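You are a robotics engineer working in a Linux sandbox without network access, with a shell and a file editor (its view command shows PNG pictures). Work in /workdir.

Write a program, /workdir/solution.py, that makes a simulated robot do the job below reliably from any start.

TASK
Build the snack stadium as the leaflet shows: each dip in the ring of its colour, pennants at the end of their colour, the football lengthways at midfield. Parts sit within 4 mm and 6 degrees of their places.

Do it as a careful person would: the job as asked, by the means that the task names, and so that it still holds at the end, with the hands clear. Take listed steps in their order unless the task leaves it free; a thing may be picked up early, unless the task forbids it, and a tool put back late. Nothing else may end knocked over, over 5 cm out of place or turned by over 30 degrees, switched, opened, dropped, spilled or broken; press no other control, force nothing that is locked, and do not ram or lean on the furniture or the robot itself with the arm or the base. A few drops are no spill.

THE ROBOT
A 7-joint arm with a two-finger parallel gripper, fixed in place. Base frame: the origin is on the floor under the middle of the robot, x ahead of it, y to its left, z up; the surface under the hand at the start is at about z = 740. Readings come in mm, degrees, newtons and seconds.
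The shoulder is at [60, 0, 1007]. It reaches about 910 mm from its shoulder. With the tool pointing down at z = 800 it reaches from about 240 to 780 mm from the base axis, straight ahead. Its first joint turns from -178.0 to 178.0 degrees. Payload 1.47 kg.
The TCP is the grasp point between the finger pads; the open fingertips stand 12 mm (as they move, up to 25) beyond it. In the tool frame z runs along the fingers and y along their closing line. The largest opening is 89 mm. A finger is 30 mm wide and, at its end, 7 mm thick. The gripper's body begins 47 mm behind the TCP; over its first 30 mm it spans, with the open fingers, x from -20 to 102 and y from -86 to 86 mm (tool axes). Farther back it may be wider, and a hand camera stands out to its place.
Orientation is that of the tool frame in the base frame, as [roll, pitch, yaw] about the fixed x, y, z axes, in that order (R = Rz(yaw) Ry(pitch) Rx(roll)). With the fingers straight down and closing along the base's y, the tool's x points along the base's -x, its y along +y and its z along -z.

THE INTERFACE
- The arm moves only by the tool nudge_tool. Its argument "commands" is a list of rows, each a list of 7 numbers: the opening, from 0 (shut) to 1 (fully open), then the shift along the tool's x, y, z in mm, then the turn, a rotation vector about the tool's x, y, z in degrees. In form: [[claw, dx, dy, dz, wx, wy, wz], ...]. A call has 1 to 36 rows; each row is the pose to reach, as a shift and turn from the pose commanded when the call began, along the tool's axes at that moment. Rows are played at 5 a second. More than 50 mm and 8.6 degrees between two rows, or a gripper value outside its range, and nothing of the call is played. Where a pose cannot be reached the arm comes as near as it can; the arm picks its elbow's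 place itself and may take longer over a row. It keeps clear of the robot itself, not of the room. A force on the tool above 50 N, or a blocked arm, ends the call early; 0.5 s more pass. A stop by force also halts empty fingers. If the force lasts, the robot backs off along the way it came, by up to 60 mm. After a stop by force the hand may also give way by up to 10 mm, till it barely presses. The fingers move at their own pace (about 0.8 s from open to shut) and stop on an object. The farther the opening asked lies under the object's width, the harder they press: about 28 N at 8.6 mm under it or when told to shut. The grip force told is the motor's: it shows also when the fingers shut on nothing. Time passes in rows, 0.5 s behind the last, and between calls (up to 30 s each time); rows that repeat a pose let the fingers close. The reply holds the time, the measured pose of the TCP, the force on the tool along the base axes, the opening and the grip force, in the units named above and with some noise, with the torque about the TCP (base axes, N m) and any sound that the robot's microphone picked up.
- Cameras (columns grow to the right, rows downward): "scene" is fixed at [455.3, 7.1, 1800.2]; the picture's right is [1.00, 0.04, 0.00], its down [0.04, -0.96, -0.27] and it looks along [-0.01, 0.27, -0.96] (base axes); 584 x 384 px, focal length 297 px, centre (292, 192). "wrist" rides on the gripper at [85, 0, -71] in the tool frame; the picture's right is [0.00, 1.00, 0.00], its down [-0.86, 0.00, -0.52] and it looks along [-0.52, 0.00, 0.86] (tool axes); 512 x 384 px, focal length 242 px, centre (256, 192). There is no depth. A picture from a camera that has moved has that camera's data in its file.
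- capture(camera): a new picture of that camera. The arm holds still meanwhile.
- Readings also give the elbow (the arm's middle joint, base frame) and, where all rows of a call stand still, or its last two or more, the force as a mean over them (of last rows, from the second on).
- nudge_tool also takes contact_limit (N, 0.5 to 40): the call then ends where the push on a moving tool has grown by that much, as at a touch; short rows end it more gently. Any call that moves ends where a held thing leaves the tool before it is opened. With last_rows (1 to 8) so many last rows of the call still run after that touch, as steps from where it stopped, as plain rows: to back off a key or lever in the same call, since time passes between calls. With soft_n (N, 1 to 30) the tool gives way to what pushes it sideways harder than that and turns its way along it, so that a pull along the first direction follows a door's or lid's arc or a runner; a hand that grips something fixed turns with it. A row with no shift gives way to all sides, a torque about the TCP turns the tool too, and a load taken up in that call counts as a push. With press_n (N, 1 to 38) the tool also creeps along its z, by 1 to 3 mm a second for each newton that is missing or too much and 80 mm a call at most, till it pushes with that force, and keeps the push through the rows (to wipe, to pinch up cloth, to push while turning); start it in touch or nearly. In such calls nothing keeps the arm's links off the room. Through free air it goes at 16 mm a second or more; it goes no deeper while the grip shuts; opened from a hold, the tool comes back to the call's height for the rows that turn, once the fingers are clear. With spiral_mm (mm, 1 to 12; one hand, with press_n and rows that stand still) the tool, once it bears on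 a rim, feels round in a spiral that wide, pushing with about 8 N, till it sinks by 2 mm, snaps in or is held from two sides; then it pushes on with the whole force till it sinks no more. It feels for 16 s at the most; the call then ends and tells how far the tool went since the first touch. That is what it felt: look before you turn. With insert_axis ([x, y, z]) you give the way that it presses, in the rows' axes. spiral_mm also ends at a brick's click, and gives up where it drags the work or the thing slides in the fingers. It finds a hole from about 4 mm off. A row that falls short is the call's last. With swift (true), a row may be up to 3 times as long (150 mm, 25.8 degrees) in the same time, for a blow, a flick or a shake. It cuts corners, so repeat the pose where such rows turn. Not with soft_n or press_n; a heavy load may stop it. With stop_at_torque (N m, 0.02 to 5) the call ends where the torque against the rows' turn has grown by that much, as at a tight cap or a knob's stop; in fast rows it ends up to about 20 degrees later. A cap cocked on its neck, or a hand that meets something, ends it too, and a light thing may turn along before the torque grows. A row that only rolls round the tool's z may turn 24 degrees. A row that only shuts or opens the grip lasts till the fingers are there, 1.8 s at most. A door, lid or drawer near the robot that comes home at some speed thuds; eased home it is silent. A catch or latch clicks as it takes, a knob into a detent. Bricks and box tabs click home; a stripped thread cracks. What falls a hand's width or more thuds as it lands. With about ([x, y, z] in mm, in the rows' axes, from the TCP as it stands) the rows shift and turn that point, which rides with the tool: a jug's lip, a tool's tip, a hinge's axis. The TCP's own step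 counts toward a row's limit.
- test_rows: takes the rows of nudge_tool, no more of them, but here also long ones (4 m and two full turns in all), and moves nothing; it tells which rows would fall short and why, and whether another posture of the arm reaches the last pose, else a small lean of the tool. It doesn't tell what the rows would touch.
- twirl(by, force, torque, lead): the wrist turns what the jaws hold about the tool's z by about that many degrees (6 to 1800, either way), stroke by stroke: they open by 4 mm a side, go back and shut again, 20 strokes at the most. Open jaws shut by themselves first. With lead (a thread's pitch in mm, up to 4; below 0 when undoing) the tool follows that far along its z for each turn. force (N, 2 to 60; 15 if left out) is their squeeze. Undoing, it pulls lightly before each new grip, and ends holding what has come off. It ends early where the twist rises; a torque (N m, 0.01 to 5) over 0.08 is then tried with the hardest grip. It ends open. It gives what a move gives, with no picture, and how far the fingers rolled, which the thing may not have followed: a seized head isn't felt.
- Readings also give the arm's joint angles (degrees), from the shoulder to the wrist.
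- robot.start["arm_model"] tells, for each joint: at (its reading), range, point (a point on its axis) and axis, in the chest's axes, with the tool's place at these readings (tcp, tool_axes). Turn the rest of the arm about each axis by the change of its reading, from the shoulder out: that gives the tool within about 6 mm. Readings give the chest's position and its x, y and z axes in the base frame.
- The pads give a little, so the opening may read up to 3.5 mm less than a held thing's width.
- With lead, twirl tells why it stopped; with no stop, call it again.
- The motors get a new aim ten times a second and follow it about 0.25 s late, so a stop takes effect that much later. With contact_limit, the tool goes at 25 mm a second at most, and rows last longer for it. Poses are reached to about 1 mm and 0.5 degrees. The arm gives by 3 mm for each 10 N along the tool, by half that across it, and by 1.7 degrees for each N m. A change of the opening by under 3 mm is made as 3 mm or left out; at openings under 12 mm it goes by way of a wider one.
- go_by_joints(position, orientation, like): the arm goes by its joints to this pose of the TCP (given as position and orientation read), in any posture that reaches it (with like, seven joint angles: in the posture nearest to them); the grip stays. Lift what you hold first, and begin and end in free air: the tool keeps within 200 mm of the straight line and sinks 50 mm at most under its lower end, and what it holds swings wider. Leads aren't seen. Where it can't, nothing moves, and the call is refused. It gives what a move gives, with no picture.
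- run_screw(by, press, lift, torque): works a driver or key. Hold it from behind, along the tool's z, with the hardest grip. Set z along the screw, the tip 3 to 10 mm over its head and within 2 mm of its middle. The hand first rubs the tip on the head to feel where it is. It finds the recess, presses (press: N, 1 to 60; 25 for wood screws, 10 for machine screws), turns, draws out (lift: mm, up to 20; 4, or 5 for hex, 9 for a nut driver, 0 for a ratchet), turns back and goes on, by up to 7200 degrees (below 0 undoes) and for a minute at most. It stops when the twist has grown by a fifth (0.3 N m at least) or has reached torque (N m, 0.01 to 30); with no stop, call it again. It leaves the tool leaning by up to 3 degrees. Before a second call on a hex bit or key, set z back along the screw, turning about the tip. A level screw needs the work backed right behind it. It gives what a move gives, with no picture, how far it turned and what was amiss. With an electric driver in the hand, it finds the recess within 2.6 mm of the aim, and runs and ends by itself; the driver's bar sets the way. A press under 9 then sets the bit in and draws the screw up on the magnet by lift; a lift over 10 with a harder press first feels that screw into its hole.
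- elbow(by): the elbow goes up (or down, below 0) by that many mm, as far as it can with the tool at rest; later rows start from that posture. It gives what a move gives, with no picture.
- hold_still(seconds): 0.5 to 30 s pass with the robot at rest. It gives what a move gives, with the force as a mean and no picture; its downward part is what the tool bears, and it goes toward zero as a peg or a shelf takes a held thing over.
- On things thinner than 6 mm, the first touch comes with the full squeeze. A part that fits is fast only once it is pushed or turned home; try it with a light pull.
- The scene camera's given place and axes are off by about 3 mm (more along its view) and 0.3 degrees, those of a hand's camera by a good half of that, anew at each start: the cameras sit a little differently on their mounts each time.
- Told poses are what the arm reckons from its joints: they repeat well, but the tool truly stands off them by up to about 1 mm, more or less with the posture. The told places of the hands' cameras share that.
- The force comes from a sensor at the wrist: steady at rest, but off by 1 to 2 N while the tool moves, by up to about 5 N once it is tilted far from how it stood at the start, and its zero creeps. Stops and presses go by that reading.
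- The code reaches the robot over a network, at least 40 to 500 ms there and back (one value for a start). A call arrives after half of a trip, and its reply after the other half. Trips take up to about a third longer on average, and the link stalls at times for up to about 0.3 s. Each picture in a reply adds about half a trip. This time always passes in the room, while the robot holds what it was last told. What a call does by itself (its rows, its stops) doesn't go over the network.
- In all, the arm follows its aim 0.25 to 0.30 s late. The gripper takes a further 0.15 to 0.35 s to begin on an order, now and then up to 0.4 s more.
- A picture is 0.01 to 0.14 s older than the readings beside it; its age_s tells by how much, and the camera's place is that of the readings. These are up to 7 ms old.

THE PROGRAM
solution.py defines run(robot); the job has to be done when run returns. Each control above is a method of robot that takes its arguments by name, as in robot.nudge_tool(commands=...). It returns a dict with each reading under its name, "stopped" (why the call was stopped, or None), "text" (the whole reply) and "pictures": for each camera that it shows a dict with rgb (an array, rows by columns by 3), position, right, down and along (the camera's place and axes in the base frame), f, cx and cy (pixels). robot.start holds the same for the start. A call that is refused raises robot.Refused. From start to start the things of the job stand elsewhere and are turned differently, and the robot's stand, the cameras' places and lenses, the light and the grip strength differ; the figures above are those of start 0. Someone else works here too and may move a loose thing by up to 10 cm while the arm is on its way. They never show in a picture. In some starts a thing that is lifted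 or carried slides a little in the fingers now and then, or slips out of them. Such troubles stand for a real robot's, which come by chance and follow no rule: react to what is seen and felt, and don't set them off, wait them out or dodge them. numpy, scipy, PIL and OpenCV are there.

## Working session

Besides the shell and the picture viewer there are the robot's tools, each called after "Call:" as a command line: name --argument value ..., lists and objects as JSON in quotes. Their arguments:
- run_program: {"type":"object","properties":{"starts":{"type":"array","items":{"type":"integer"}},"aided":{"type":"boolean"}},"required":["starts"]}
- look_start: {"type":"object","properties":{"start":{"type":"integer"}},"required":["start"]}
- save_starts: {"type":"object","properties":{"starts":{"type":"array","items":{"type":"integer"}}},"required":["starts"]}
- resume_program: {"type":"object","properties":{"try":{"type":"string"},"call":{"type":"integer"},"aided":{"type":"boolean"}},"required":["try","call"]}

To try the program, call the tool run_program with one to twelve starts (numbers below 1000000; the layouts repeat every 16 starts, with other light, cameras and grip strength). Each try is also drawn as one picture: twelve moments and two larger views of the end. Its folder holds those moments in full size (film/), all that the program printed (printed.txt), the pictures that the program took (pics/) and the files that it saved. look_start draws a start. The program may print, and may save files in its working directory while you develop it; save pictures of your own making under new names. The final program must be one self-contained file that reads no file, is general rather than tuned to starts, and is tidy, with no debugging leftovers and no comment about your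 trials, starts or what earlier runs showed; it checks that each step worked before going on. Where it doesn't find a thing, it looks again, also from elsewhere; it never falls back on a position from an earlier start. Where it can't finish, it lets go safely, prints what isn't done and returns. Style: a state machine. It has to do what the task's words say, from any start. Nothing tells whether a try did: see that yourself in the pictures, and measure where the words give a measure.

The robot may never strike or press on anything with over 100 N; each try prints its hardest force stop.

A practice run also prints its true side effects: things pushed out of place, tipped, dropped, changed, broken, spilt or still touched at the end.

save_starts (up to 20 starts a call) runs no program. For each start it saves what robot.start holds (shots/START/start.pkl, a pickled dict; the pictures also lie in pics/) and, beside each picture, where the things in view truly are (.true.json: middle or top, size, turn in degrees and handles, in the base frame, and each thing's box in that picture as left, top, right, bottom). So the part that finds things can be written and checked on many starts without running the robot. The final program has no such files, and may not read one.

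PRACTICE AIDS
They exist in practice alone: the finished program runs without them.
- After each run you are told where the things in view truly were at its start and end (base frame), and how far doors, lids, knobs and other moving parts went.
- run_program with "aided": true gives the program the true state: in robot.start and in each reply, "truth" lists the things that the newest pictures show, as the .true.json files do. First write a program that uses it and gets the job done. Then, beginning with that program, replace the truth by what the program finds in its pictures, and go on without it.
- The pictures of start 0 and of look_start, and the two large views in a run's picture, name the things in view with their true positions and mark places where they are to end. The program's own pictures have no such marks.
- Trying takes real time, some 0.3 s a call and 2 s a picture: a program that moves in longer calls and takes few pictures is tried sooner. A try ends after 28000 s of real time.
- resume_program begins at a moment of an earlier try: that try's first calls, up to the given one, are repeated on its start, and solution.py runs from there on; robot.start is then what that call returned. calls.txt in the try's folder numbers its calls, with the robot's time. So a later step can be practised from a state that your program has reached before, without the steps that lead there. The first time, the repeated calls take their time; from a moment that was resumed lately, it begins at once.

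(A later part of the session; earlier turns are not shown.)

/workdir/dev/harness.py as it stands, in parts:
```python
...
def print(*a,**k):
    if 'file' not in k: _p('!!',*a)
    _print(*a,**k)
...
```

```bash
cd /workdir; cat src/e_world.py src/e_hunt.py
```

```text
# ---------------------------------------------------------------- what stands where

NOMINAL_TABLE = 740.0
NEAREST, FARTHEST, HIGHEST = 200, 1000, 160
ON_TABLE = (4, 4, 0.6, 0.15, 0.15, 5)


class Thing:
    """One thing. Its pose is kept relative to the board once it stands on it, and is None while it is lost."""

    def __init__(self, kind):
        self.kind, self.shape = kind, kind.shape
        self.base = self.local = self.last_seen = self.slot = None
        self.unsure, self.misses = False, 0

    @property
    def at(self):
        return self.local if self.base is None or self.local is None else self.base.last_seen @ self.local

    @property
    def seen(self):
        return self.last_seen if self.at is None else self.at

    @property
    def centre(self):
        return self.seen[:3] @ self.shape.middle[:, 3]

    @property
    def tumbled(self):
        return self.at[2, 2] < np.cos(np.radians(9))

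    def put(self, at, base=None, unsure=False):
        self.base, self.last_seen, self.unsure, self.misses = base, at, unsure, 0
        self.local = at if base is None else inv(base.last_seen) @ at

    def lose(self):
        self.last_seen = self.seen
        self.base = self.local = self.slot = None
        self.unsure = False


class Terrain:
    """The height of everything on the table, grown by each of three margins."""

    CELL, HALF, MARGINS = 2, 800, (2, 6, 14)

    def __init__(self, bodies, middle, floor):
        self.corner, self.floor = middle[:2] - self.HALF, floor
        heights = np.zeros((2 * self.HALF // self.CELL,) * 2, np.float32)
        for shape, at in bodies:
            for corners, planes in shape.solids:
                cells = self.cells(apply(at, corners))
                grid = lattice(*(range(low, high + 1) for low, high in zip(cells.min(0), cells.max(0))))
                planes = planes @ inv(at)
                slack = 1.0 - (grid * self.CELL + self.corner) @ planes[:, :2].T - planes[:, 3]
                rising = planes[:, 2] > -1e-3
                top = (slack[:, rising] / planes[rising, 2].clip(1e-3)).min(1)
                foot = (slack[:, ~rising] / planes[~rising, 2]).max(1, initial=-1e9)
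                keep = top > np.maximum(foot, floor)
                np.maximum.at(heights, tuple(grid[keep].astype(int).T), top[keep] - 1.0)
        self.maps = [np.maximum(cv2.dilate(heights, cv2.getStructuringElement(cv2.MORPH_ELLIPSE, (margin + 1,) * 2)) + margin, floor + 1)
                     for margin in self.MARGINS]

    def cells(self, points):
        return np.round((points[..., :2] - self.corner) / self.CELL).astype(int).clip(0, 2 * self.HALF // self.CELL - 1)

    def rise(self, points):
        """How far the points would have to rise to keep each margin."""
        i, j = self.cells(points).T
        return [(heights[i, j] - points[:, 2]).max() for heights in self.maps]


class World:
    def __init__(self, slots, middle):
        self.middle, self.ground = middle, shift(*middle)
        self.board, self.rack, self.footprints = Thing(BOARD), [], []
        kinds = sorted((slot.kind for slot in slots), key=lambda kind: -np.ptp(kind.shape.corners, axis=0).max())
        self.things = [self.board, Thing(LEAFLET), Thing(HOLDER)] + [Thing(kind) for kind in kinds]

    @property
    def table(self):
        return self.ground[2, 3]

    def level(self, T, height=0.0):
        """The pose, set upright at this height over the table."""
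        T = inv(self.ground) @ T
        return self.ground @ flat(T[0, 3], T[1, 3], height, bearing(T[:3, 0]))

    def standing(self, thing, at):
        """The nearest pose in which the thing stands upright on the table, on the board or as it is supplied."""
        return self.level(at, min((0, DECK, thing.kind.stands), key=lambda z: abs(self.table + z - at[2, 3])))

    def bodies(self, *without):
        return self.rack + [(thing.shape, thing.at) for thing in self.things if thing.at is not None and thing not in without]

    def terrain(self, *without):
        ghosts = [(thing.shape, thing.last_seen) for thing in self.lost() if thing.last_seen is not None and thing not in without]
        return Terrain(self.bodies(*without) + ghosts, self.middle, self.table)

    def inland(self, points):
        """How far the points lie within the part of the table that is known to be there: that between the things found on it."""
        sides = ConvexHull(np.concatenate(self.footprints)[:, :2]).equations
        return -(points[..., :2] @ sides[:, :2].T + sides[:, 2]).max(-1)

    def free_spots(self, terrain, shoulder, most=6):
        """Roomy spots within easy reach, each with a cost."""
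        grid = self.middle[:2] + lattice(span(-600, 600, 15), span(-600, 600, 15))
        grid = grid[self.inland(grid) > 25]
        empty = (terrain.maps[0] < self.table + 1.5).astype(np.uint8)
        room = terrain.CELL * cv2.distanceTransform(empty, cv2.DIST_L2, 5)[tuple(terrain.cells(grid).T)]
        costs = 0.06 * (100 - room).clip(0) + 0.015 * (abs(norm(grid - shoulder[:2], axis=1) - 470) - 70).clip(0)
        spots = []
        for i in np.argsort(costs):
            if len(spots) < most and all(norm(grid[i] - spot) > 70 for _, spot in spots):
                spots.append((costs[i], grid[i]))
        return spots

    def lost(self):
        return [thing for thing in self.things if thing.at is None]

    def vacant(self, kind, at):
        """Whether such a thing may stand there on the table: in the arm's range, the leaflet behind the board, and in nothing else."""
        radius, points, board = norm(at[:2, 3]), apply(at, kind.shape.skin[::3]), self.board.at
        if board is not None:
            foot = apply(inv(board), [at[:3, 3]]) * (1, 1, 0) + UP
            if BOARD.shape.depth(foot)[0] > 0 or kind is LEAFLET and radius < norm(board[:2, 3]):
                return False
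        return NEAREST < radius < FARTHEST and all((other.depth(apply(inv(there), points)) > -2).mean() < 0.35 for other, there in self.bodies())

    def measure(self, thing, start, pictures, spread=ON_TABLE, reaches=(5, 3, 2, 1.5, 1.5), prior=None):
        """Fit the thing in the pictures; returns the fit and how well its paint matches there."""
        others = self.bodies(thing)
        found = fit(thing.shape, start, pictures, spread, others, reaches=reaches, prior=prior)
        if found.support < 0.75 and found.count >= 25 and 2 <= spread[0] <= 5:
            moves = start @ scatter(x=2 * spread[0], y=2 * spread[1], yaw=4 * bool(thing.kind.period)) @ inv(start)
            start = seek(thing.shape, start if prior is None else prior, pictures, moves, others)
            other = fit(thing.shape, start, pictures, spread, others, reaches=(2.5, 1.5, 1.5))
            found = other if other.support > found.support + 0.1 else found
        if thing.kind in PENNANTS.values() and found.support > 0.3:
            for start in flag_headings(thing.shape, found.at, pictures, others):
                other = fit(thing.shape, start, pictures, spread, others, reaches=(2.5, 1.5, 1.5))
                found = other if other.support * other.count > (found.support + 0.04) * max(found.count, other.count) else found
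        return found, paint_match(thing.shape, found.at, pictures, others)

    def find(self, things, pictures, middle, half):
        """Search the pictures for these lost things, within a square around middle. What was missed before needs less evidence."""
        sweeps = {}
        for kind in dict.fromkeys(thing.kind for thing in things):
            wanted = [thing for thing in things if thing.kind is kind]
            sweep = sweeps.setdefault(kind.cell, Sweep(pictures, middle, half, kind.cell))
            rest = flat(0, 0, self.table + kind.stands, bearing(self.middle) - 90 - kind.period / 2)
            spread = ON_TABLE if kind.cell < 4 else (16, 16, 3, 0.6, 0.6, 20)
            vacant = (pair for pair in sweep.candidates(kind.shape, rest, kind.period) if self.vacant(kind, pair[1]))
            ranked, needed = [], kind.evidence * 0.88 ** min(wanted[0].misses, 2)
            for score, start in islice(vacant, 2 * len(wanted) + 4):
                start = self.level(start, kind.stands)
                if kind in PENNANTS.values():
                    start = max((start @ turn("z", yaw) for yaw in range(0, 360, 10)),
                                key=lambda T: paint_match(kind.shape, T, pictures))
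                found, paint = self.measure(wanted[0], start, pictures, spread, (kind.cell + 2, 4, 3, 2, 1.5))
                if found.support > 0.42 * needed and found.support * paint > 0.2 * needed:
                    ranked.append((score * found.support * paint, found.at))
            for _, at in sorted(ranked, key=lambda entry: -entry[0]):
                if wanted and self.vacant(kind, at):
                    wanted.pop().put(self.level(at, kind.stands))
                    self.footprints.append(apply(at, kind.shape.corners[kind.shape.corners[:, 2] < 3] if kind not in WALLS else [(0, 0, 0)]))
                    if kind in WALLS and len(self.rack) < 4:
                        self.rack.append((RACK_BAY, self.level(at)))

    def hunt(self, thing, pictures, point, spread, guess=None):
        """The thing's pose around the point, however it lies, or None. A guess settles what the marks leave open."""
        if not pictures:
            return None
        shape, others = thing.shape, self.bodies(thing)
        known = [(other.shape, other.at) for other in self.things
                 if other.at is not None and other is not thing and other.kind not in (BOARD, HOLDER)]
        hunt = Hunt(shape, pictures, known, self.terrain(thing), self.ground if self.board.at is None else self.board.at)

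        def merit(found, worth):
            stripes = abs(mark_match(shape, found.at, pictures, others)) if thing.kind in WALLS else 0
            return found.support ** 3 * worth * min(found.count, 300) * (1 + stripes)

        def best_of(starts):
            fits = [fit(shape, start, pictures, (4, 4, 4, 5, 5, 5), others, start @ shape.middle, (3, 2, 1.5, 1.5)) for start in starts]
            return max(zip(fits, hunt.worth(np.array([found.at for found in fits]))), key=lambda pair: merit(*pair))

        found, _ = best_of(hunt.candidates(point, spread) + ([] if guess is None else [guess]))
        lengthways = np.eye(3)[np.ptp(shape.corners, axis=0).argmax()]
        found, worth = best_of([found.at @ shift(*mm * lengthways) for mm in (-8, -4, 0, 4, 8)])
        centre = (found.at @ shape.middle)[:3, 3]
        remote = self.inland(centre) < -250 or norm(centre[:2]) > FARTHEST or centre[2] > self.table + HIGHEST
        if found.support < 0.5 or found.count < 60 or worth < 0.07 or remote:
            return None
        twins = found.at @ np.array(thing.kind.twins)
        marks = np.array([mark_match(shape, at, pictures, others) for at in twins])
        if thing.kind in WALLS and np.ptp(marks) < 0.15:
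            return None
        at = twins[np.argmax(marks + (0 if guess is None else 0.05 * twins[:, :3, 2] @ guess[:3, 2]))]
        standing, over_table = self.standing(thing, at), apply(inv(self.ground) @ at, shape.corners)[:, 2].min()
        return standing if max(gap(standing, at)) < 4 else raised(at, -over_table * (over_table < 2))

    def unmoved(self, thing, pictures):
        """Whether the pictures fail to show that the thing has left its place."""
        found = fit(thing.shape, thing.at, pictures, (1.5, 1.5, 1, 0.3, 0.3, 1.5), self.bodies(thing), reaches=(2.5, 1.5))
        return found.count < 25 or found.support > 0.45

    def confirm(self, thing, pictures):
        """Refresh where the thing stands. False where the pictures show that it is gone, None where they can't tell."""
        standing = self.standing(thing, thing.at)
        if thing.base is not None:
            found, paint = self.measure(thing, thing.at, pictures, (0.6, 0.6, 0.3, 0.2, 0.2, 1.5), (2.5, 1.5, 1.5))
        elif max(gap(standing, thing.at)) < 4 or not thing.kind.grips:
            found, paint = self.measure(thing, thing.at, pictures, prior=standing)
        else:
            others, frame = self.bodies(thing), shift(*thing.centre)
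            found, paint = fit(thing.shape, thing.at, pictures, (1, 1, 0.3, 0.5, 0.5, 1), others, frame), 1
            if found.support < 0.4:
                loose = fit(thing.shape, thing.at, pictures, (2, 2, 2, 2, 2, 2), others, frame, (8, 6, 4, 3, 2, 1.5))
                if loose.support > 0.55 and thing.shape.unlike(loose.at, thing.at) < 4:
                    return None
        if found.count < 25:
            return None
        if found.support < 0.4:
            return False if found.support < 0.25 or paint < 0.3 else None
        thing.put(found.at, thing.base)
        return True
# ---------------------------------------------------------------- finding a part that has tumbled

VIEWPOINTS = unit(np.array([(np.sqrt(1 - z * z) * np.cos(2.4 * k), np.sqrt(1 - z * z) * np.sin(2.4 * k), z)
                            for k, z in enumerate(np.linspace(-0.995, 0.995, 200))], np.float32))
EDGE_POINTS, COAT_POINTS = 40, 24


@lru_cache(None)
def aspects(shape):
    """What shows of the thing from each of the viewpoints: edge points, the same moved along their edges, and coated spots."""
    random, points, coats = np.random.default_rng(0), [], []
    for direction in VIEWPOINTS:
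        eye = shape.middle[:3, 3] + 330 * direction
        edges, along = shape.outline(eye)
        shown = np.flatnonzero(~hidden(edges, eye, [(shape, np.eye(4))], -0.2) & (abs(along @ direction) < 0.9))
        shown = shown[np.linspace(0, len(shown) - 1, EDGE_POINTS).astype(int)]
        around = unit(np.cross(direction, np.eye(3)))[:, None] * np.array([-1.5, 1.5])[:, None]
        inner = np.all([hidden(shape.skin + side - 200 * direction, eye + 1e4 * direction, [(shape, np.eye(4))], 0) for side in around.reshape(-1, 3)], 0)
        front = ~hidden(shape.skin, eye, [(shape, np.eye(4))], -0.2)
        weights = front * (0.05 + inner)
        spots = shape.skin[random.choice(len(weights), COAT_POINTS, p=weights / weights.sum())]
        points.append(np.r_[edges[shown], edges[shown] + along[shown], spots])
        coats.append(np.searchsorted(list(shape.coats.values())[1:], spots[:, 2]))
    return np.pad(points, ((0, 0), (0, 0), (0, 1)), constant_values=1).transpose(0, 2, 1).astype(np.float32), np.array(coats)


class Hunt:
    """Rates many poses of one thing at once, by its edges and its coats in several pictures."""

    def __init__(self, shape, pictures, known, terrain, board):
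        self.shape, self.pictures, self.terrain, self.board, self.layers = shape, pictures, terrain, board, []
        corners = shape.corners[ConvexHull(shape.corners).vertices]
        self.probes = np.r_[corners[::len(corners) // 25 + 1], shape.skin[::len(shape.skin) // 25 + 1]]
        for picture in pictures:
            free = picture.clear.copy()
            for other, at in known:
                for corners, _ in other.solids:
                    if apply(inv(picture.camera) @ at, corners)[:, 2].min() > 20:
                        cv2.fillConvexPoly(free, cv2.convexHull(picture.project(apply(at, corners)).round().astype(np.int32)), 0)
            free = cv2.erode(free, np.ones((3, 3)))
            tensor = edge_tensor(picture.image)
            edges = tensor[..., :2] * (free / (cv2.GaussianBlur(tensor[..., 2], (0, 0), 1) + 150))[..., None]
            coats = [likeness(picture.tints, paint) * free for paint in shape.coats]
            self.layers.append(np.dstack([free, edges, *coats]).astype(np.float32))

    def focus(self, blur):
        self.maps = [cv2.GaussianBlur(layers, (0, 0), blur).reshape(-1, layers.shape[2]) for layers in self.layers]

    def rate(self, poses):
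        points, coats = aspects(self.shape)
        poses, n = poses.astype(np.float32), EDGE_POINTS
        middles = (poses @ self.shape.middle[:, 3].astype(np.float32))[:, :3]
        edge, coat, seen = np.zeros((3, len(poses)), np.float32)
        for picture, maps in zip(self.pictures, self.maps):
            aspect = (((picture.eye.astype(np.float32) - middles)[:, None] @ poses[:, :3, :3])[:, 0] @ VIEWPOINTS.T).argmax(1)
            q = (picture.lens @ inv(picture.camera)[:3]).astype(np.float32) @ poses @ points[aspect]
            u, v = (q[:, k] / np.maximum(q[:, 2], 1) for k in (0, 1))
            du, dv = u[:, n:2 * n] - u[:, :n], v[:, n:2 * n] - v[:, :n]
            height, width = picture.clear.shape
            cells = ((v + 0.5).clip(0, height - 1).astype(np.int32) * width + (u + 0.5).clip(0, width - 1).astype(np.int32)) * maps.shape[1]
            free, cosine, sine = (maps.take(cells[:, :n] + k) for k in range(3))
            edge += (((dv * dv - du * du) * cosine - 2 * du * dv * sine) / (du * du + dv * dv + 1e-6)).mean(1)
            coat += maps.take(cells[:, 2 * n:] + 3 + coats[aspect]).mean(1)
            seen += free.mean(1)
        return edge.clip(0) * (coat + 0.05 * seen) / (seen + 1) ** 2

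    def scattered(self, random, count, point, spread):
        """Poses all round the point: lying on the table, or dropped in any turn onto what stands there."""
        rests, chances = self.shape.rests
        askew = random.random(count) < 0.45
        steps = np.zeros((count, 6))
        steps[:, :2], steps[:, 5] = point[:2] + random.normal(0, spread, (count, 2)), random.uniform(-180, 180, count)
        poses = twists(steps) @ rests[random.choice(len(rests), count, p=chances)]
        poses[askew] = poses[askew] @ twists(random.normal(0, 1, (askew.sum(), 6)) * (0, 0, 0, 30, 30, 30))
        poses = poses @ inv(self.shape.middle)
        on_table, on_top = (-gaps.min(1) for gaps in self.clearances(poses))
        poses[:, 2, 3] += on_table + (on_top - on_table) * random.uniform(-0.7, 1.7, count).clip(0, 1)
        return poses

    def clearances(self, poses):
        """How high points of the thing are over table or board, and over what stands on them."""
        points = self.probes @ poses[:, :3, :3].transpose(0, 2, 1) + poses[:, None, :3, 3]
        i, j = np.moveaxis(self.terrain.cells(points), -1, 0)
        on_board = (abs(apply(inv(self.board), points)[..., :2]) < (160, 120)).all(-1)
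        return points[..., 2] - self.terrain.floor - DECK * on_board, points[..., 2] - self.terrain.maps[0][i, j] + 1

    def worth(self, poses):
        """The rating, less for poses that sink into the table or hang over everything."""
        over_table, over_all = (gaps.min(1) for gaps in self.clearances(poses))
        return self.rate(poses) / (1 + (over_table.clip(None, 0) / 4) ** 2 + (over_all.clip(0) / 12) ** 2)

    def candidates(self, point, spread, most=12):
        """Distinct likely poses near the point: the best of many random ones, each bettered by small random steps."""
        random, middle = np.random.default_rng(len(self.pictures)), self.shape.middle
        size = norm(apply(inv(middle), self.shape.corners), axis=1).max()
        poses = np.concatenate([self.scattered(random, 10000, point, spread) for _ in range(5 + int(spread / 4))])
        for blur, count, stride, rounds in ((2.5, 4000, 4, 12), (1.8, 1200, 3, 25), (1.0, 300, 1.5, 40)):
            self.focus(blur)
            scores = np.concatenate([self.worth(part) for part in np.array_split(poses, len(poses) // 4000 + 1)])
            best = np.argsort(-scores)[:count]
            poses, scores = poses[best], scores[best]
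            for _ in range(rounds):
                steps = random.normal(0, stride, (count, 6)) * (random.random((count, 6)) < 0.5) * np.repeat([1, 90 / size], 3)
                tried = poses @ middle @ twists(steps) @ inv(middle)
                tried_scores = self.worth(tried)
                better = tried_scores > scores
                poses[better], scores[better] = tried[better], tried_scores[better]
        chosen = []
        for at in poses[np.argsort(-scores)]:
            if len(chosen) < most and all(self.shape.unlike(at, other) > 4 for other in chosen):
                chosen.append(at)
        return chosen
```

```bash
cd /workdir; cat dev/replay.py tmp/r77.py; cat runs/060_start84/printed.txt; cat runs/060_start93/printed.txt; ls runs/060_start84 ; wc -l runs/060_start84/calls.txt; head -5 runs/060_start84/calls.txt | cut -c1-300
```

```text
import sys,glob,json; sys.path.insert(0,'dev')
from lib import *
from PIL import Image
def shots(run):
    out=[]
    for f in sorted(glob.glob(f'runs/{run}/pics/*_wrist.json')):
        c=json.load(open(f)); c['rgb']=np.array(Image.open(f[:-4]+'png').convert('RGB')); out.append(c)
    return out
def begin(run):
    S=shots(run); st=pickle.load(open('shots/0/start.pkl','rb')); j=Job(_FR(st))
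    sc=told_camera(json.load(open(f'runs/{run}/pics/000_scene.json'))); middle=apply(sc,(0,0,(NOMINAL_TABLE-sc[2,3])/sc[2,2]))
    W=World(leaflet_steps(),middle); told=j.arm.told_mount
    def P(c,mount=np.eye(4)):
        tool=told_camera(c)@inv(told); return Picture(c,tool@told@mount,tool,89,G[0])
    G=[np.ones(3)]; G[0]=white_balance([P(c) for c in S[1:12]]); print(run,'gains',G[0]); pics=[P(c) for c in S[1:12]]
    W.find([t for t in W.lost() if t.kind in (BOARD,LEAFLET)],pics,W.middle,600)
    cal=[P(c) for c in S[12:17]]; fits=[W.measure(W.board,W.measure(W.board,W.board.at,[p],(5,5,5,1,1,2))[0].at,[p],(5,5,5,1,1,2))[0] for p in cal]
    mount,W.ground=calibrate(cal,fits); W.board.put(W.ground)
    return W,[P(c,mount) for c in S[1:17]],[P(c,mount) for c in S[17:28]]
class _FR:
    Refused=Exception
    def __init__(s,st): s.start=st
if __name__=='__main__':
    W,a,b=begin(sys.argv[1])
    m=World.measure
    def mm(self,thing,start,*k,**kw):
        f,p=m(self,thing,start,*k,**kw)
        if thing.kind in WALLS: print('   ',thing.kind.name,start[:2,3].round(),round(bearing(start[:3,0])),'->',f.at[:2,3].round(),round(bearing(f.at[:3,0])),'s%.2f p%.2f n%d'%(f.support,p,f.count))
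        return f,p
    World.measure=mm
    for pics in (a,b):
        for t in W.things:
            if t.at is not None and t.base is None and W.confirm(t,pics) is False: print('gone',t.kind.name); t.lose()
        W.find(W.lost(),pics,W.middle,600); print([(t.kind.name,None if t.at is None else t.at[:2,3].round()) for t in W.things if t.kind in WALLS or t.at is None])
import sys; sys.path.insert(0,'dev')
import replay
from replay import *
run='055_start77'
W,a,b=begin(run)
W.find(W.lost(),a,W.middle,600)
print([(t.kind.name,None if t.at is None else t.at[:2,3].round()) for t in W.things])
S=shots(run); mount=inv(told_camera(S[1]))@a[0].camera
st=pickle.load(open('shots/0/start.pkl','rb')); told=Job(replay._FR(st)).arm.told_mount
gains=white_balance([Picture(c,told_camera(c),told_camera(c)@inv(told),89,np.ones(3)) for c in S[1:12]])
pics=[]
for n in (464,467,470,474,477):
    f=f'runs/{run}/pics/{n}_wrist.json'; c=json.load(open(f)); c['rgb']=np.array(Image.open(f[:-4]+'png').convert('RGB'))
    pics.append(Picture(c,told_camera(c)@mount,told_camera(c)@inv(told),89,gains))
slots=leaflet_steps(); used=set()
for s in slots:
    if s.step<=5 or s.kind is LONG_WALL:
        t=next(t for t in W.things if t.kind is s.kind and id(t) not in used); used.add(id(t)); t.put(W.board.at@s.seat,W.board); t.slot=s
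sw=sorted((t for t in W.things if t.kind is SHORT_WALL),key=lambda t:norm(t.at[:2,3]-(230,533)))
t=sw[0]; t.lose(); t.last_seen=None
T=W.hunt(t,pics,np.array([230,533,W.table]),25); print(T@t.shape.middle); t.put(T)
pickle.dump(dict(ground=W.ground,middle=W.middle,rack=[T for _,T in W.rack],feet=W.footprints,things=[(t.kind.name,t.at,t.slot and slots.index(t.slot)) for t in W.things],cur=W.things.index(t),other=W.things.index(sw[1])),open('tmp/w77.pkl','wb'))
Interrupted in CARRY: stopped in row 11: the held thing left the tool; the commanded pose is now the measured one
Interrupted in CARRY: stopped in row 12: the held thing left the tool; the commanded pose is now the measured one
Interrupted in CARRY: stopped in row 6: the held thing left the tool; the commanded pose is now the measured one
Interrupted in CARRY: stopped in row 11: the held thing left the tool; the commanded pose is now the measured one
Not done: the short wall at (150, 0) on the board
Not done: the scoreboard at (0, 110) on the board
Not done: the blue pennant at (-150, 110) on the board
Not done: the orange pennant at (150, 110) on the board
Not done: the orange pennant at (150, -110) on the board
Not done: the blue pennant at (-150, -110) on the board
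Not done: the scoreboard at (0, 110) on the board
Not done: the blue pennant at (-150, 110) on the board
Not done: the orange pennant at (150, 110) on the board
Not done: the orange pennant at (150, -110) on the board
Not done: the blue pennant at (-150, -110) on the board
calls.txt
film
film.png
pics
printed.txt
solution.py
1386 runs/060_start84/calls.txt
1 7.1 s nudge_tool
2 8.8 s nudge_tool
3 10.4 s go_by_joints
4 11.9 s nudge_tool
5 12.1 s test_rows
```

```bash
cd /workdir; (timeout 300 python dev/replay.py 060_start84 > tmp/rep84.txt 2>&1 &) ; awk '{printf "%s:%s ", $1, substr($4,1,3)} NR%40==0{print ""}' runs/060_start84/calls.txt | head -0; python - <<'E'
import re
rows=[l.split() for l in open('runs/060_start84/calls.txt')]
s=''
for r in rows:
    c={'nudge_tool':'n','test_rows':'t','capture':'C','go_by_joints':'J','hold_still':'H','elbow':'E'}.get(r[3],r[3])
    if c in 'CJH': s+=f' {c}{r[0]}'
    else: s+=c
print(s)
E
cat src/d_parts.py
```

```text
nn J3ntn C7tn C10tn C13tn C16tn C19tn C22tn C25tn C28tn C31tn C34tn C37nn C40n C42n C44n C46n C48tn C51nn C54nn C57nnnnnnn J65ntn C69tn C72tttttttntn C83tn C86tn C89tn C92tn C95tn C98nn C101nn C104nnnn C109n C111nnnnntn C119tn C122tn C125tn C128tn C131tn C134nn C137nn C140nnn C144n C146nnnnntn C154tn C157tn C160tn C163tn C166tn C169nn C172nn C175nnn C179n C181nnnnntn C189tn C192tn C195tn C198tn C201tnn C205nn C208nn C211nnn C215nn C218nnnn C223tn C226nn C229nn C232nnn C236nn C239nnnn C244tn C247nn C250nn C253nnn C257nn C260nnnn C265tn C268nn C271nn C274nnn C278nn C281nnnn C286tn C289nn C292nn C295nnn C299nn C302nnnnnn C309tn C312nn C315nn C318nnn C322nn C325nnnnnn C332tn C335nn C338nn C341nnnn C346nn C349nnnn C354tn C357nn C360nn C363nnn C367nn C370nnnnnn C377tn C380nn C383nn C386nnn C390nn C393nnnnnn C400tn C403nn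 C406nn C409nnn C413nn C416nnnnnn C423tn C426nn C429nn C432nnnnnnntn C442tn C445tn C448tn C451tn C454ntn C458tn C461tn C464tn C467tn C470tn C473tn C476tn C479nn C482nn C485nnnn C490n C492nnnnntn C500tn C503tn C506tn C509tn C512tn C515tn C518tnn C522nn C525nn C528nnn C532n C534nnnnn J540ntn C544tn C547tn C550tn C553tn C556tn C559nn C562nn C565nnn C569nn C572nnnnnn C579tn C582nn C585nn C588nnn C592nn C595nnnnnnnn C604tn C607nn C610nn C613nnn C617nn C620nnnnnnnn C629tn C632nn C635nn C638nnn C642nn C645nnnn C650nn C653nnnn C658nn C661nnn C665nn C668nnnn C673nn C676nnnn C681n C683nnnnntn C691tn C694tn C697tn C700tn C703tn C706nn C709nn C712nnnn C717nn C720nnnnn C726nn C729nnnnn C735nn C738nnnnn C744nn C747nnn C751nn C754nnnnn C760n C762nnnnntn C770tn C773tn C776tn C779tn C782tn C785nn C788nn C791nnnn C796nn C799nnn C803nn C806nnn C810nn C813nnn C817nn C820nnn C824nn C827nnnnn C833n C835nnnnntn C843tn C846tn C849tn C852tn C855n J857tn C860nn C863nn C866nnnnnnntn C876tn C879tn C882tn C885tn C888ntn C892tn C895tn C898tn C901tn C904tn C907nn C910nn C913nnnnnnntn C923tn C926tn C929tn C932tn C935ntn C939tn C942tn C945tn C948tn C951tn C954nn C957nn C960nnnnnnn C968n C970nnnnntn C978tn C981tn C984tn C987tn C990tn C993nn C996nn C999nn C1002nnn C1006nn C1009nnnnnnnn C1018tn C1021nn C1024nn C1027nnnn C1032nn C1035nnn C1039nn C1042nnn C1046nn C1049nnn C1053nn C1056nnn C1060nn C1063nnnnn C1069n C1071nnnnntn C1079tn C1082tn C1085tn C1088tn C1091tn C1094nn C1097nn C1100nnnn C1105nn C1108nnn C1112nn C1115nnn C1119nn C1122nnn C1126nn C1129nnn C1133nn C1136nnnnn C1142n C1144nnnnntn C1152tn C1155tn C1158tn C1161tn C1164tn C1167nn C1170nn C1173nnnn C1178nn C1181nnn C1185nn C1188nnn C1192nn C1195nnn C1199nn C1202nnn C1206nn C1209nnnnn C1215n C1217nnnnntn C1225tn C1228tn C1231tn C1234tn C1237tn C1240nn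 C1243nn C1246nnnn C1251nn C1254nnn C1258nn C1261nnn C1265nn C1268nnn C1272nn C1275nnn C1279nn C1282nnnnn C1288n C1290nnnnntn C1298tn C1301tn C1304tn C1307tn C1310tn C1313nn C1316nn C1319nnnn C1324nn C1327nnn C1331nn C1334nnn C1338nn C1341nnn C1345nn C1348nnn C1352nn C1355nnnnn C1361n C1363nnnnntn C1371tn C1374tn C1377tn C1380tn C1383n J1385n
# ---------------------------------------------------------------- parts and their places

FLIP = turn("x", 180)
PADS = (0, 0, 12)


@dataclass(eq=False)
class Grip:
    tool: np.ndarray
    width: float
    cost: float
    makeshift: bool = False


@dataclass(eq=False)
class Pinch:
    """A spot of a part that may come between the pads, however it lies. Line has its y along the closing line."""
    line: np.ndarray
    width: float
    cost: float
    skew: float = 0             # how far along the line's z the two touched spots lie off it


def grips(width, heights, tilts, yaws=(0,), xs=(0,), cost=0.0):
    """Grips from above, the preferred values first. Tilt raises the camera's side about the closing line."""
    return [Grip(turn("z", yaw) @ shift(x, 0, height) @ FLIP @ about(PADS, turn("y", tilt)), width,
                 cost + 0.7 * i + 0.6 * j + 0.3 * k + 1.5 * n)
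            for i, height in enumerate(heights) for j, tilt in enumerate(tilts)
            for k, x in enumerate(xs) for n, yaw in enumerate(yaws)]


def pinches(width, lines, zs, xs=(0,), ys=(0,), cost=0.0):
    return [Pinch(shift(*point) @ line, width, cost + 0.3 * i) for line in lines for i, point in enumerate(lattice(xs, ys, zs))]


def wall_pinches():
    """By its faces, by its long edges (best at the middle), or across those edges at a slant."""
    slanted = [Pinch(shift(0, 0, WALL_HEIGHT / 2) @ turn("x", 90 + side * np.degrees(roll)), WALL_HEIGHT * np.cos(roll) + 6 * np.sin(roll),
                     6 * roll, WALL_HEIGHT / 2 * np.sin(roll) - 3 * np.cos(roll)) for roll in (0.3, 0.5) for side in (1, -1)]
    straight_across = [Pinch(shift(x, 0, WALL_HEIGHT / 2) @ ACROSS_Z, WALL_HEIGHT, abs(x) / 5) for x in (0, 25, -25, 50, -50, 70, -70)]
    return pinches(6, [ACROSS_Y], (47, 11, 53, 5)) + straight_across + slanted


@dataclass(eq=False)
class Kind:
    name: str
    shape: Shape
    period: int                 # it looks the same after this turn; 0 for a round thing
    cell: float = 2             # the grid on which it is searched
    evidence: float = 1         # how much of the usual evidence it takes to find it
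    stands: float = 0           # height of its foot over the table as it is supplied
    grips: list = field(default_factory=list)
    pinches: list = field(default_factory=list)
    rests: tuple = ()           # ways to lay it on the table, each with the regrips still needed to stand it up
    entry: float = 0            # how far over its seat it first meets what takes it
    squeeze: float = 12         # how far under its width the jaws are asked to shut
    press: float = 6            # the push that counts as a touch
    wobble: float = 0.3         # how freely it turns about the upright between the pads
    sag: float = 15             # room to leave under it on the way, in case it slides in the fingers
    tolerance: float = 3.5      # how far off its place it may seem and still be left

    @property
    def turns(self):
        return [turn("z", angle) for angle in range(0, 360, self.period or 15)]

    @property
    def twins(self):
        """Turns that leave its outline as it is, so that only its marks tell them apart."""
        if self is FOOTBALL:
            return [about((0, 0, FOOTBALL_AXIS), turn("x", angle)) for angle in range(0, 360, 6)]
        return [np.eye(4)] + [about(self.shape.middle[:3, 3], FLIP)] * bool(self.shape.marks)


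TILTS = (0, 10, 20, 28, 35, 42, -10, -20)
ACROSS_X, ACROSS_Y, ACROSS_Z = turn("z", 90), np.eye(4), turn("x", 90)
UPRIGHT = ((0, np.eye(4)),)
ON_SIDE = ((1, turn("y", 90)), (1, turn("y", -90)))
ON_FACE = ((2, turn("x", 90)), (2, turn("x", -90)))

BOARD = Kind("board", board_shape(), 360, cell=8)
LEAFLET = Kind("leaflet", leaflet_shape(), 100, cell=8, evidence=0.7)       # it stands facing the robot, give or take 50 degrees
HOLDER = Kind("pennant holder", holder_shape(), 180, cell=3)
RACK_BAY = rack_bay_shape()
DIPS = {colour: Kind(colour + " dip", dip_shape(colour), 0, entry=6, squeeze=5, press=4, sag=0,
                     grips=grips(50, (35, 39), (0, 10, 20, 30, -10)), rests=UPRIGHT + ON_SIDE,
                     pinches=pinches(49, [ACROSS_Y], (27, 22)) + pinches(35.5, [ACROSS_Z], [18], cost=2)) for colour in RINGS}
GOAL = Kind("goal post", goal_shape(), 180, entry=12.4, rests=UPRIGHT + ON_SIDE + ((1.3, turn("x", 73)),),
            grips=grips(12, (72, 78), TILTS, yaws=(90,)) + grips(64, (80, 88), TILTS, cost=5),
            pinches=pinches(9, [ACROSS_Y, ACROSS_X], (36, 30, 42)) + pinches(28, [ACROSS_Y, ACROSS_X], [12], cost=1)
            + pinches(64, [ACROSS_Y], [65], xs=(3, -3), cost=1) + pinches(12, [ACROSS_X], [65], cost=1))
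FOOTBALL = Kind("football", football_shape(), 180, evidence=1.6, entry=1, squeeze=5.4, press=3, wobble=2, sag=0, tolerance=2.3,
                grips=grips(43.4, (29, 32), (0, 10, 20, 30, -10)),
                rests=[(abs(roll) / 60, turn("x", roll)) for roll in (0, 60, -60, 120, -120)],
                pinches=pinches(43.4, [turn("x", roll) for roll in range(0, 180, 10)], [FOOTBALL_AXIS]))
TOWER = Kind("tower", tower_shape(), 90, entry=30.3, grips=grips(36, (66, 73), TILTS), rests=UPRIGHT + ON_SIDE,
             pinches=pinches(36, [ACROSS_Y], (45, 30, 58, 17)) + pinches(75, [ACROSS_Z], [37.5], cost=2))
LONG_WALL = Kind("long wall", wall_shape(137.6), 180, cell=3, stands=8, entry=TOWER_HEIGHT, sag=24, rests=ON_FACE, pinches=wall_pinches(),
                 grips=grips(6, (54, 58, 62, 66), (22, 15, 30, 5, 42, -15, -25), xs=(20, 12))
                 + grips(6, (58, 62, 66), (15, 22, 5, 30), xs=(36,), cost=3))
SHORT_WALL = Kind("short wall", wall_shape(97.6), 180, cell=3, stands=8, entry=TOWER_HEIGHT, sag=20, rests=ON_FACE, pinches=wall_pinches(),
                  grips=grips(6, (54, 58, 62, 65), (8, 15, 0, 25, 40, -15, -25), xs=(15, 20, 26, 33))
                  + grips(6, (56, 62), (35, 25, 45), xs=(-30, -42), cost=7) + grips(6, (56, 62), (-15, -25), xs=(42,), cost=7))
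SCOREBOARD = Kind("scoreboard", scoreboard_shape(), 180, entry=14, tolerance=2.3, grips=grips(22, (50, 56), TILTS),
                  rests=UPRIGHT + ON_SIDE + ON_FACE,
                  pinches=pinches(22, [ACROSS_Y], (36, 24), xs=(0, 20, -20)) + pinches(54, [ACROSS_Z], [27], xs=(0, 15, -15)))
PENNANTS = {colour: Kind(colour + " pennant", pennant_shape(colour), 360, stands=6, entry=25, wobble=4, tolerance=4,
                         grips=grips(12.2, (79, 85), TILTS, yaws=(0, 180)), rests=ON_FACE,
                         pinches=pinches(12, [turn("z", roll) for roll in range(0, 180, 6)], (50, 44, 38, 70, 25)))
            for colour in ("blue", "orange")}
WALLS = (LONG_WALL, SHORT_WALL)


@dataclass(eq=False)
class Slot:
    step: int
    kind: Kind
    seat: np.ndarray
    attempts: int = 0

    def __str__(self):
        return "the {} at ({:.0f}, {:.0f}) on the board".format(self.kind.name, *self.seat[:2, 3])


def leaflet_steps():
    """Every part's seat on the board, whose x runs from the blue end to the orange one, in the leaflet's order."""
    slots = [Slot(2, DIPS[colour], shift(x, y, DECK + 0.5)) for colour, (x, y) in RINGS.items()]
    slots += [Slot(3, GOAL, shift(x, y, DECK + 0.5)) for x, y in GOAL_PEGS]
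    slots += [Slot(4, FOOTBALL, shift(0, 0, DECK + 0.5))]
    slots += [Slot(5, TOWER, shift(x, y, DECK)) for x, y in CORNERS]
    slots += [Slot(6, LONG_WALL, shift(0, y, DECK)) for y in (110, -110)]
    slots += [Slot(6, SHORT_WALL, flat(x, 0, DECK, 90)) for x in (150, -150)]
    slots += [Slot(7, SCOREBOARD, shift(0, 110, DECK + WALL_HEIGHT - SCOREBOARD.entry))]
    for x, y in CORNERS:
        kind = PENNANTS["orange" if x > 0 else "blue"]
        slots.append(Slot(8, kind, flat(x, y, DECK + TOWER_HEIGHT - kind.entry, 0 if x > 0 else 180)))
    return slots
```

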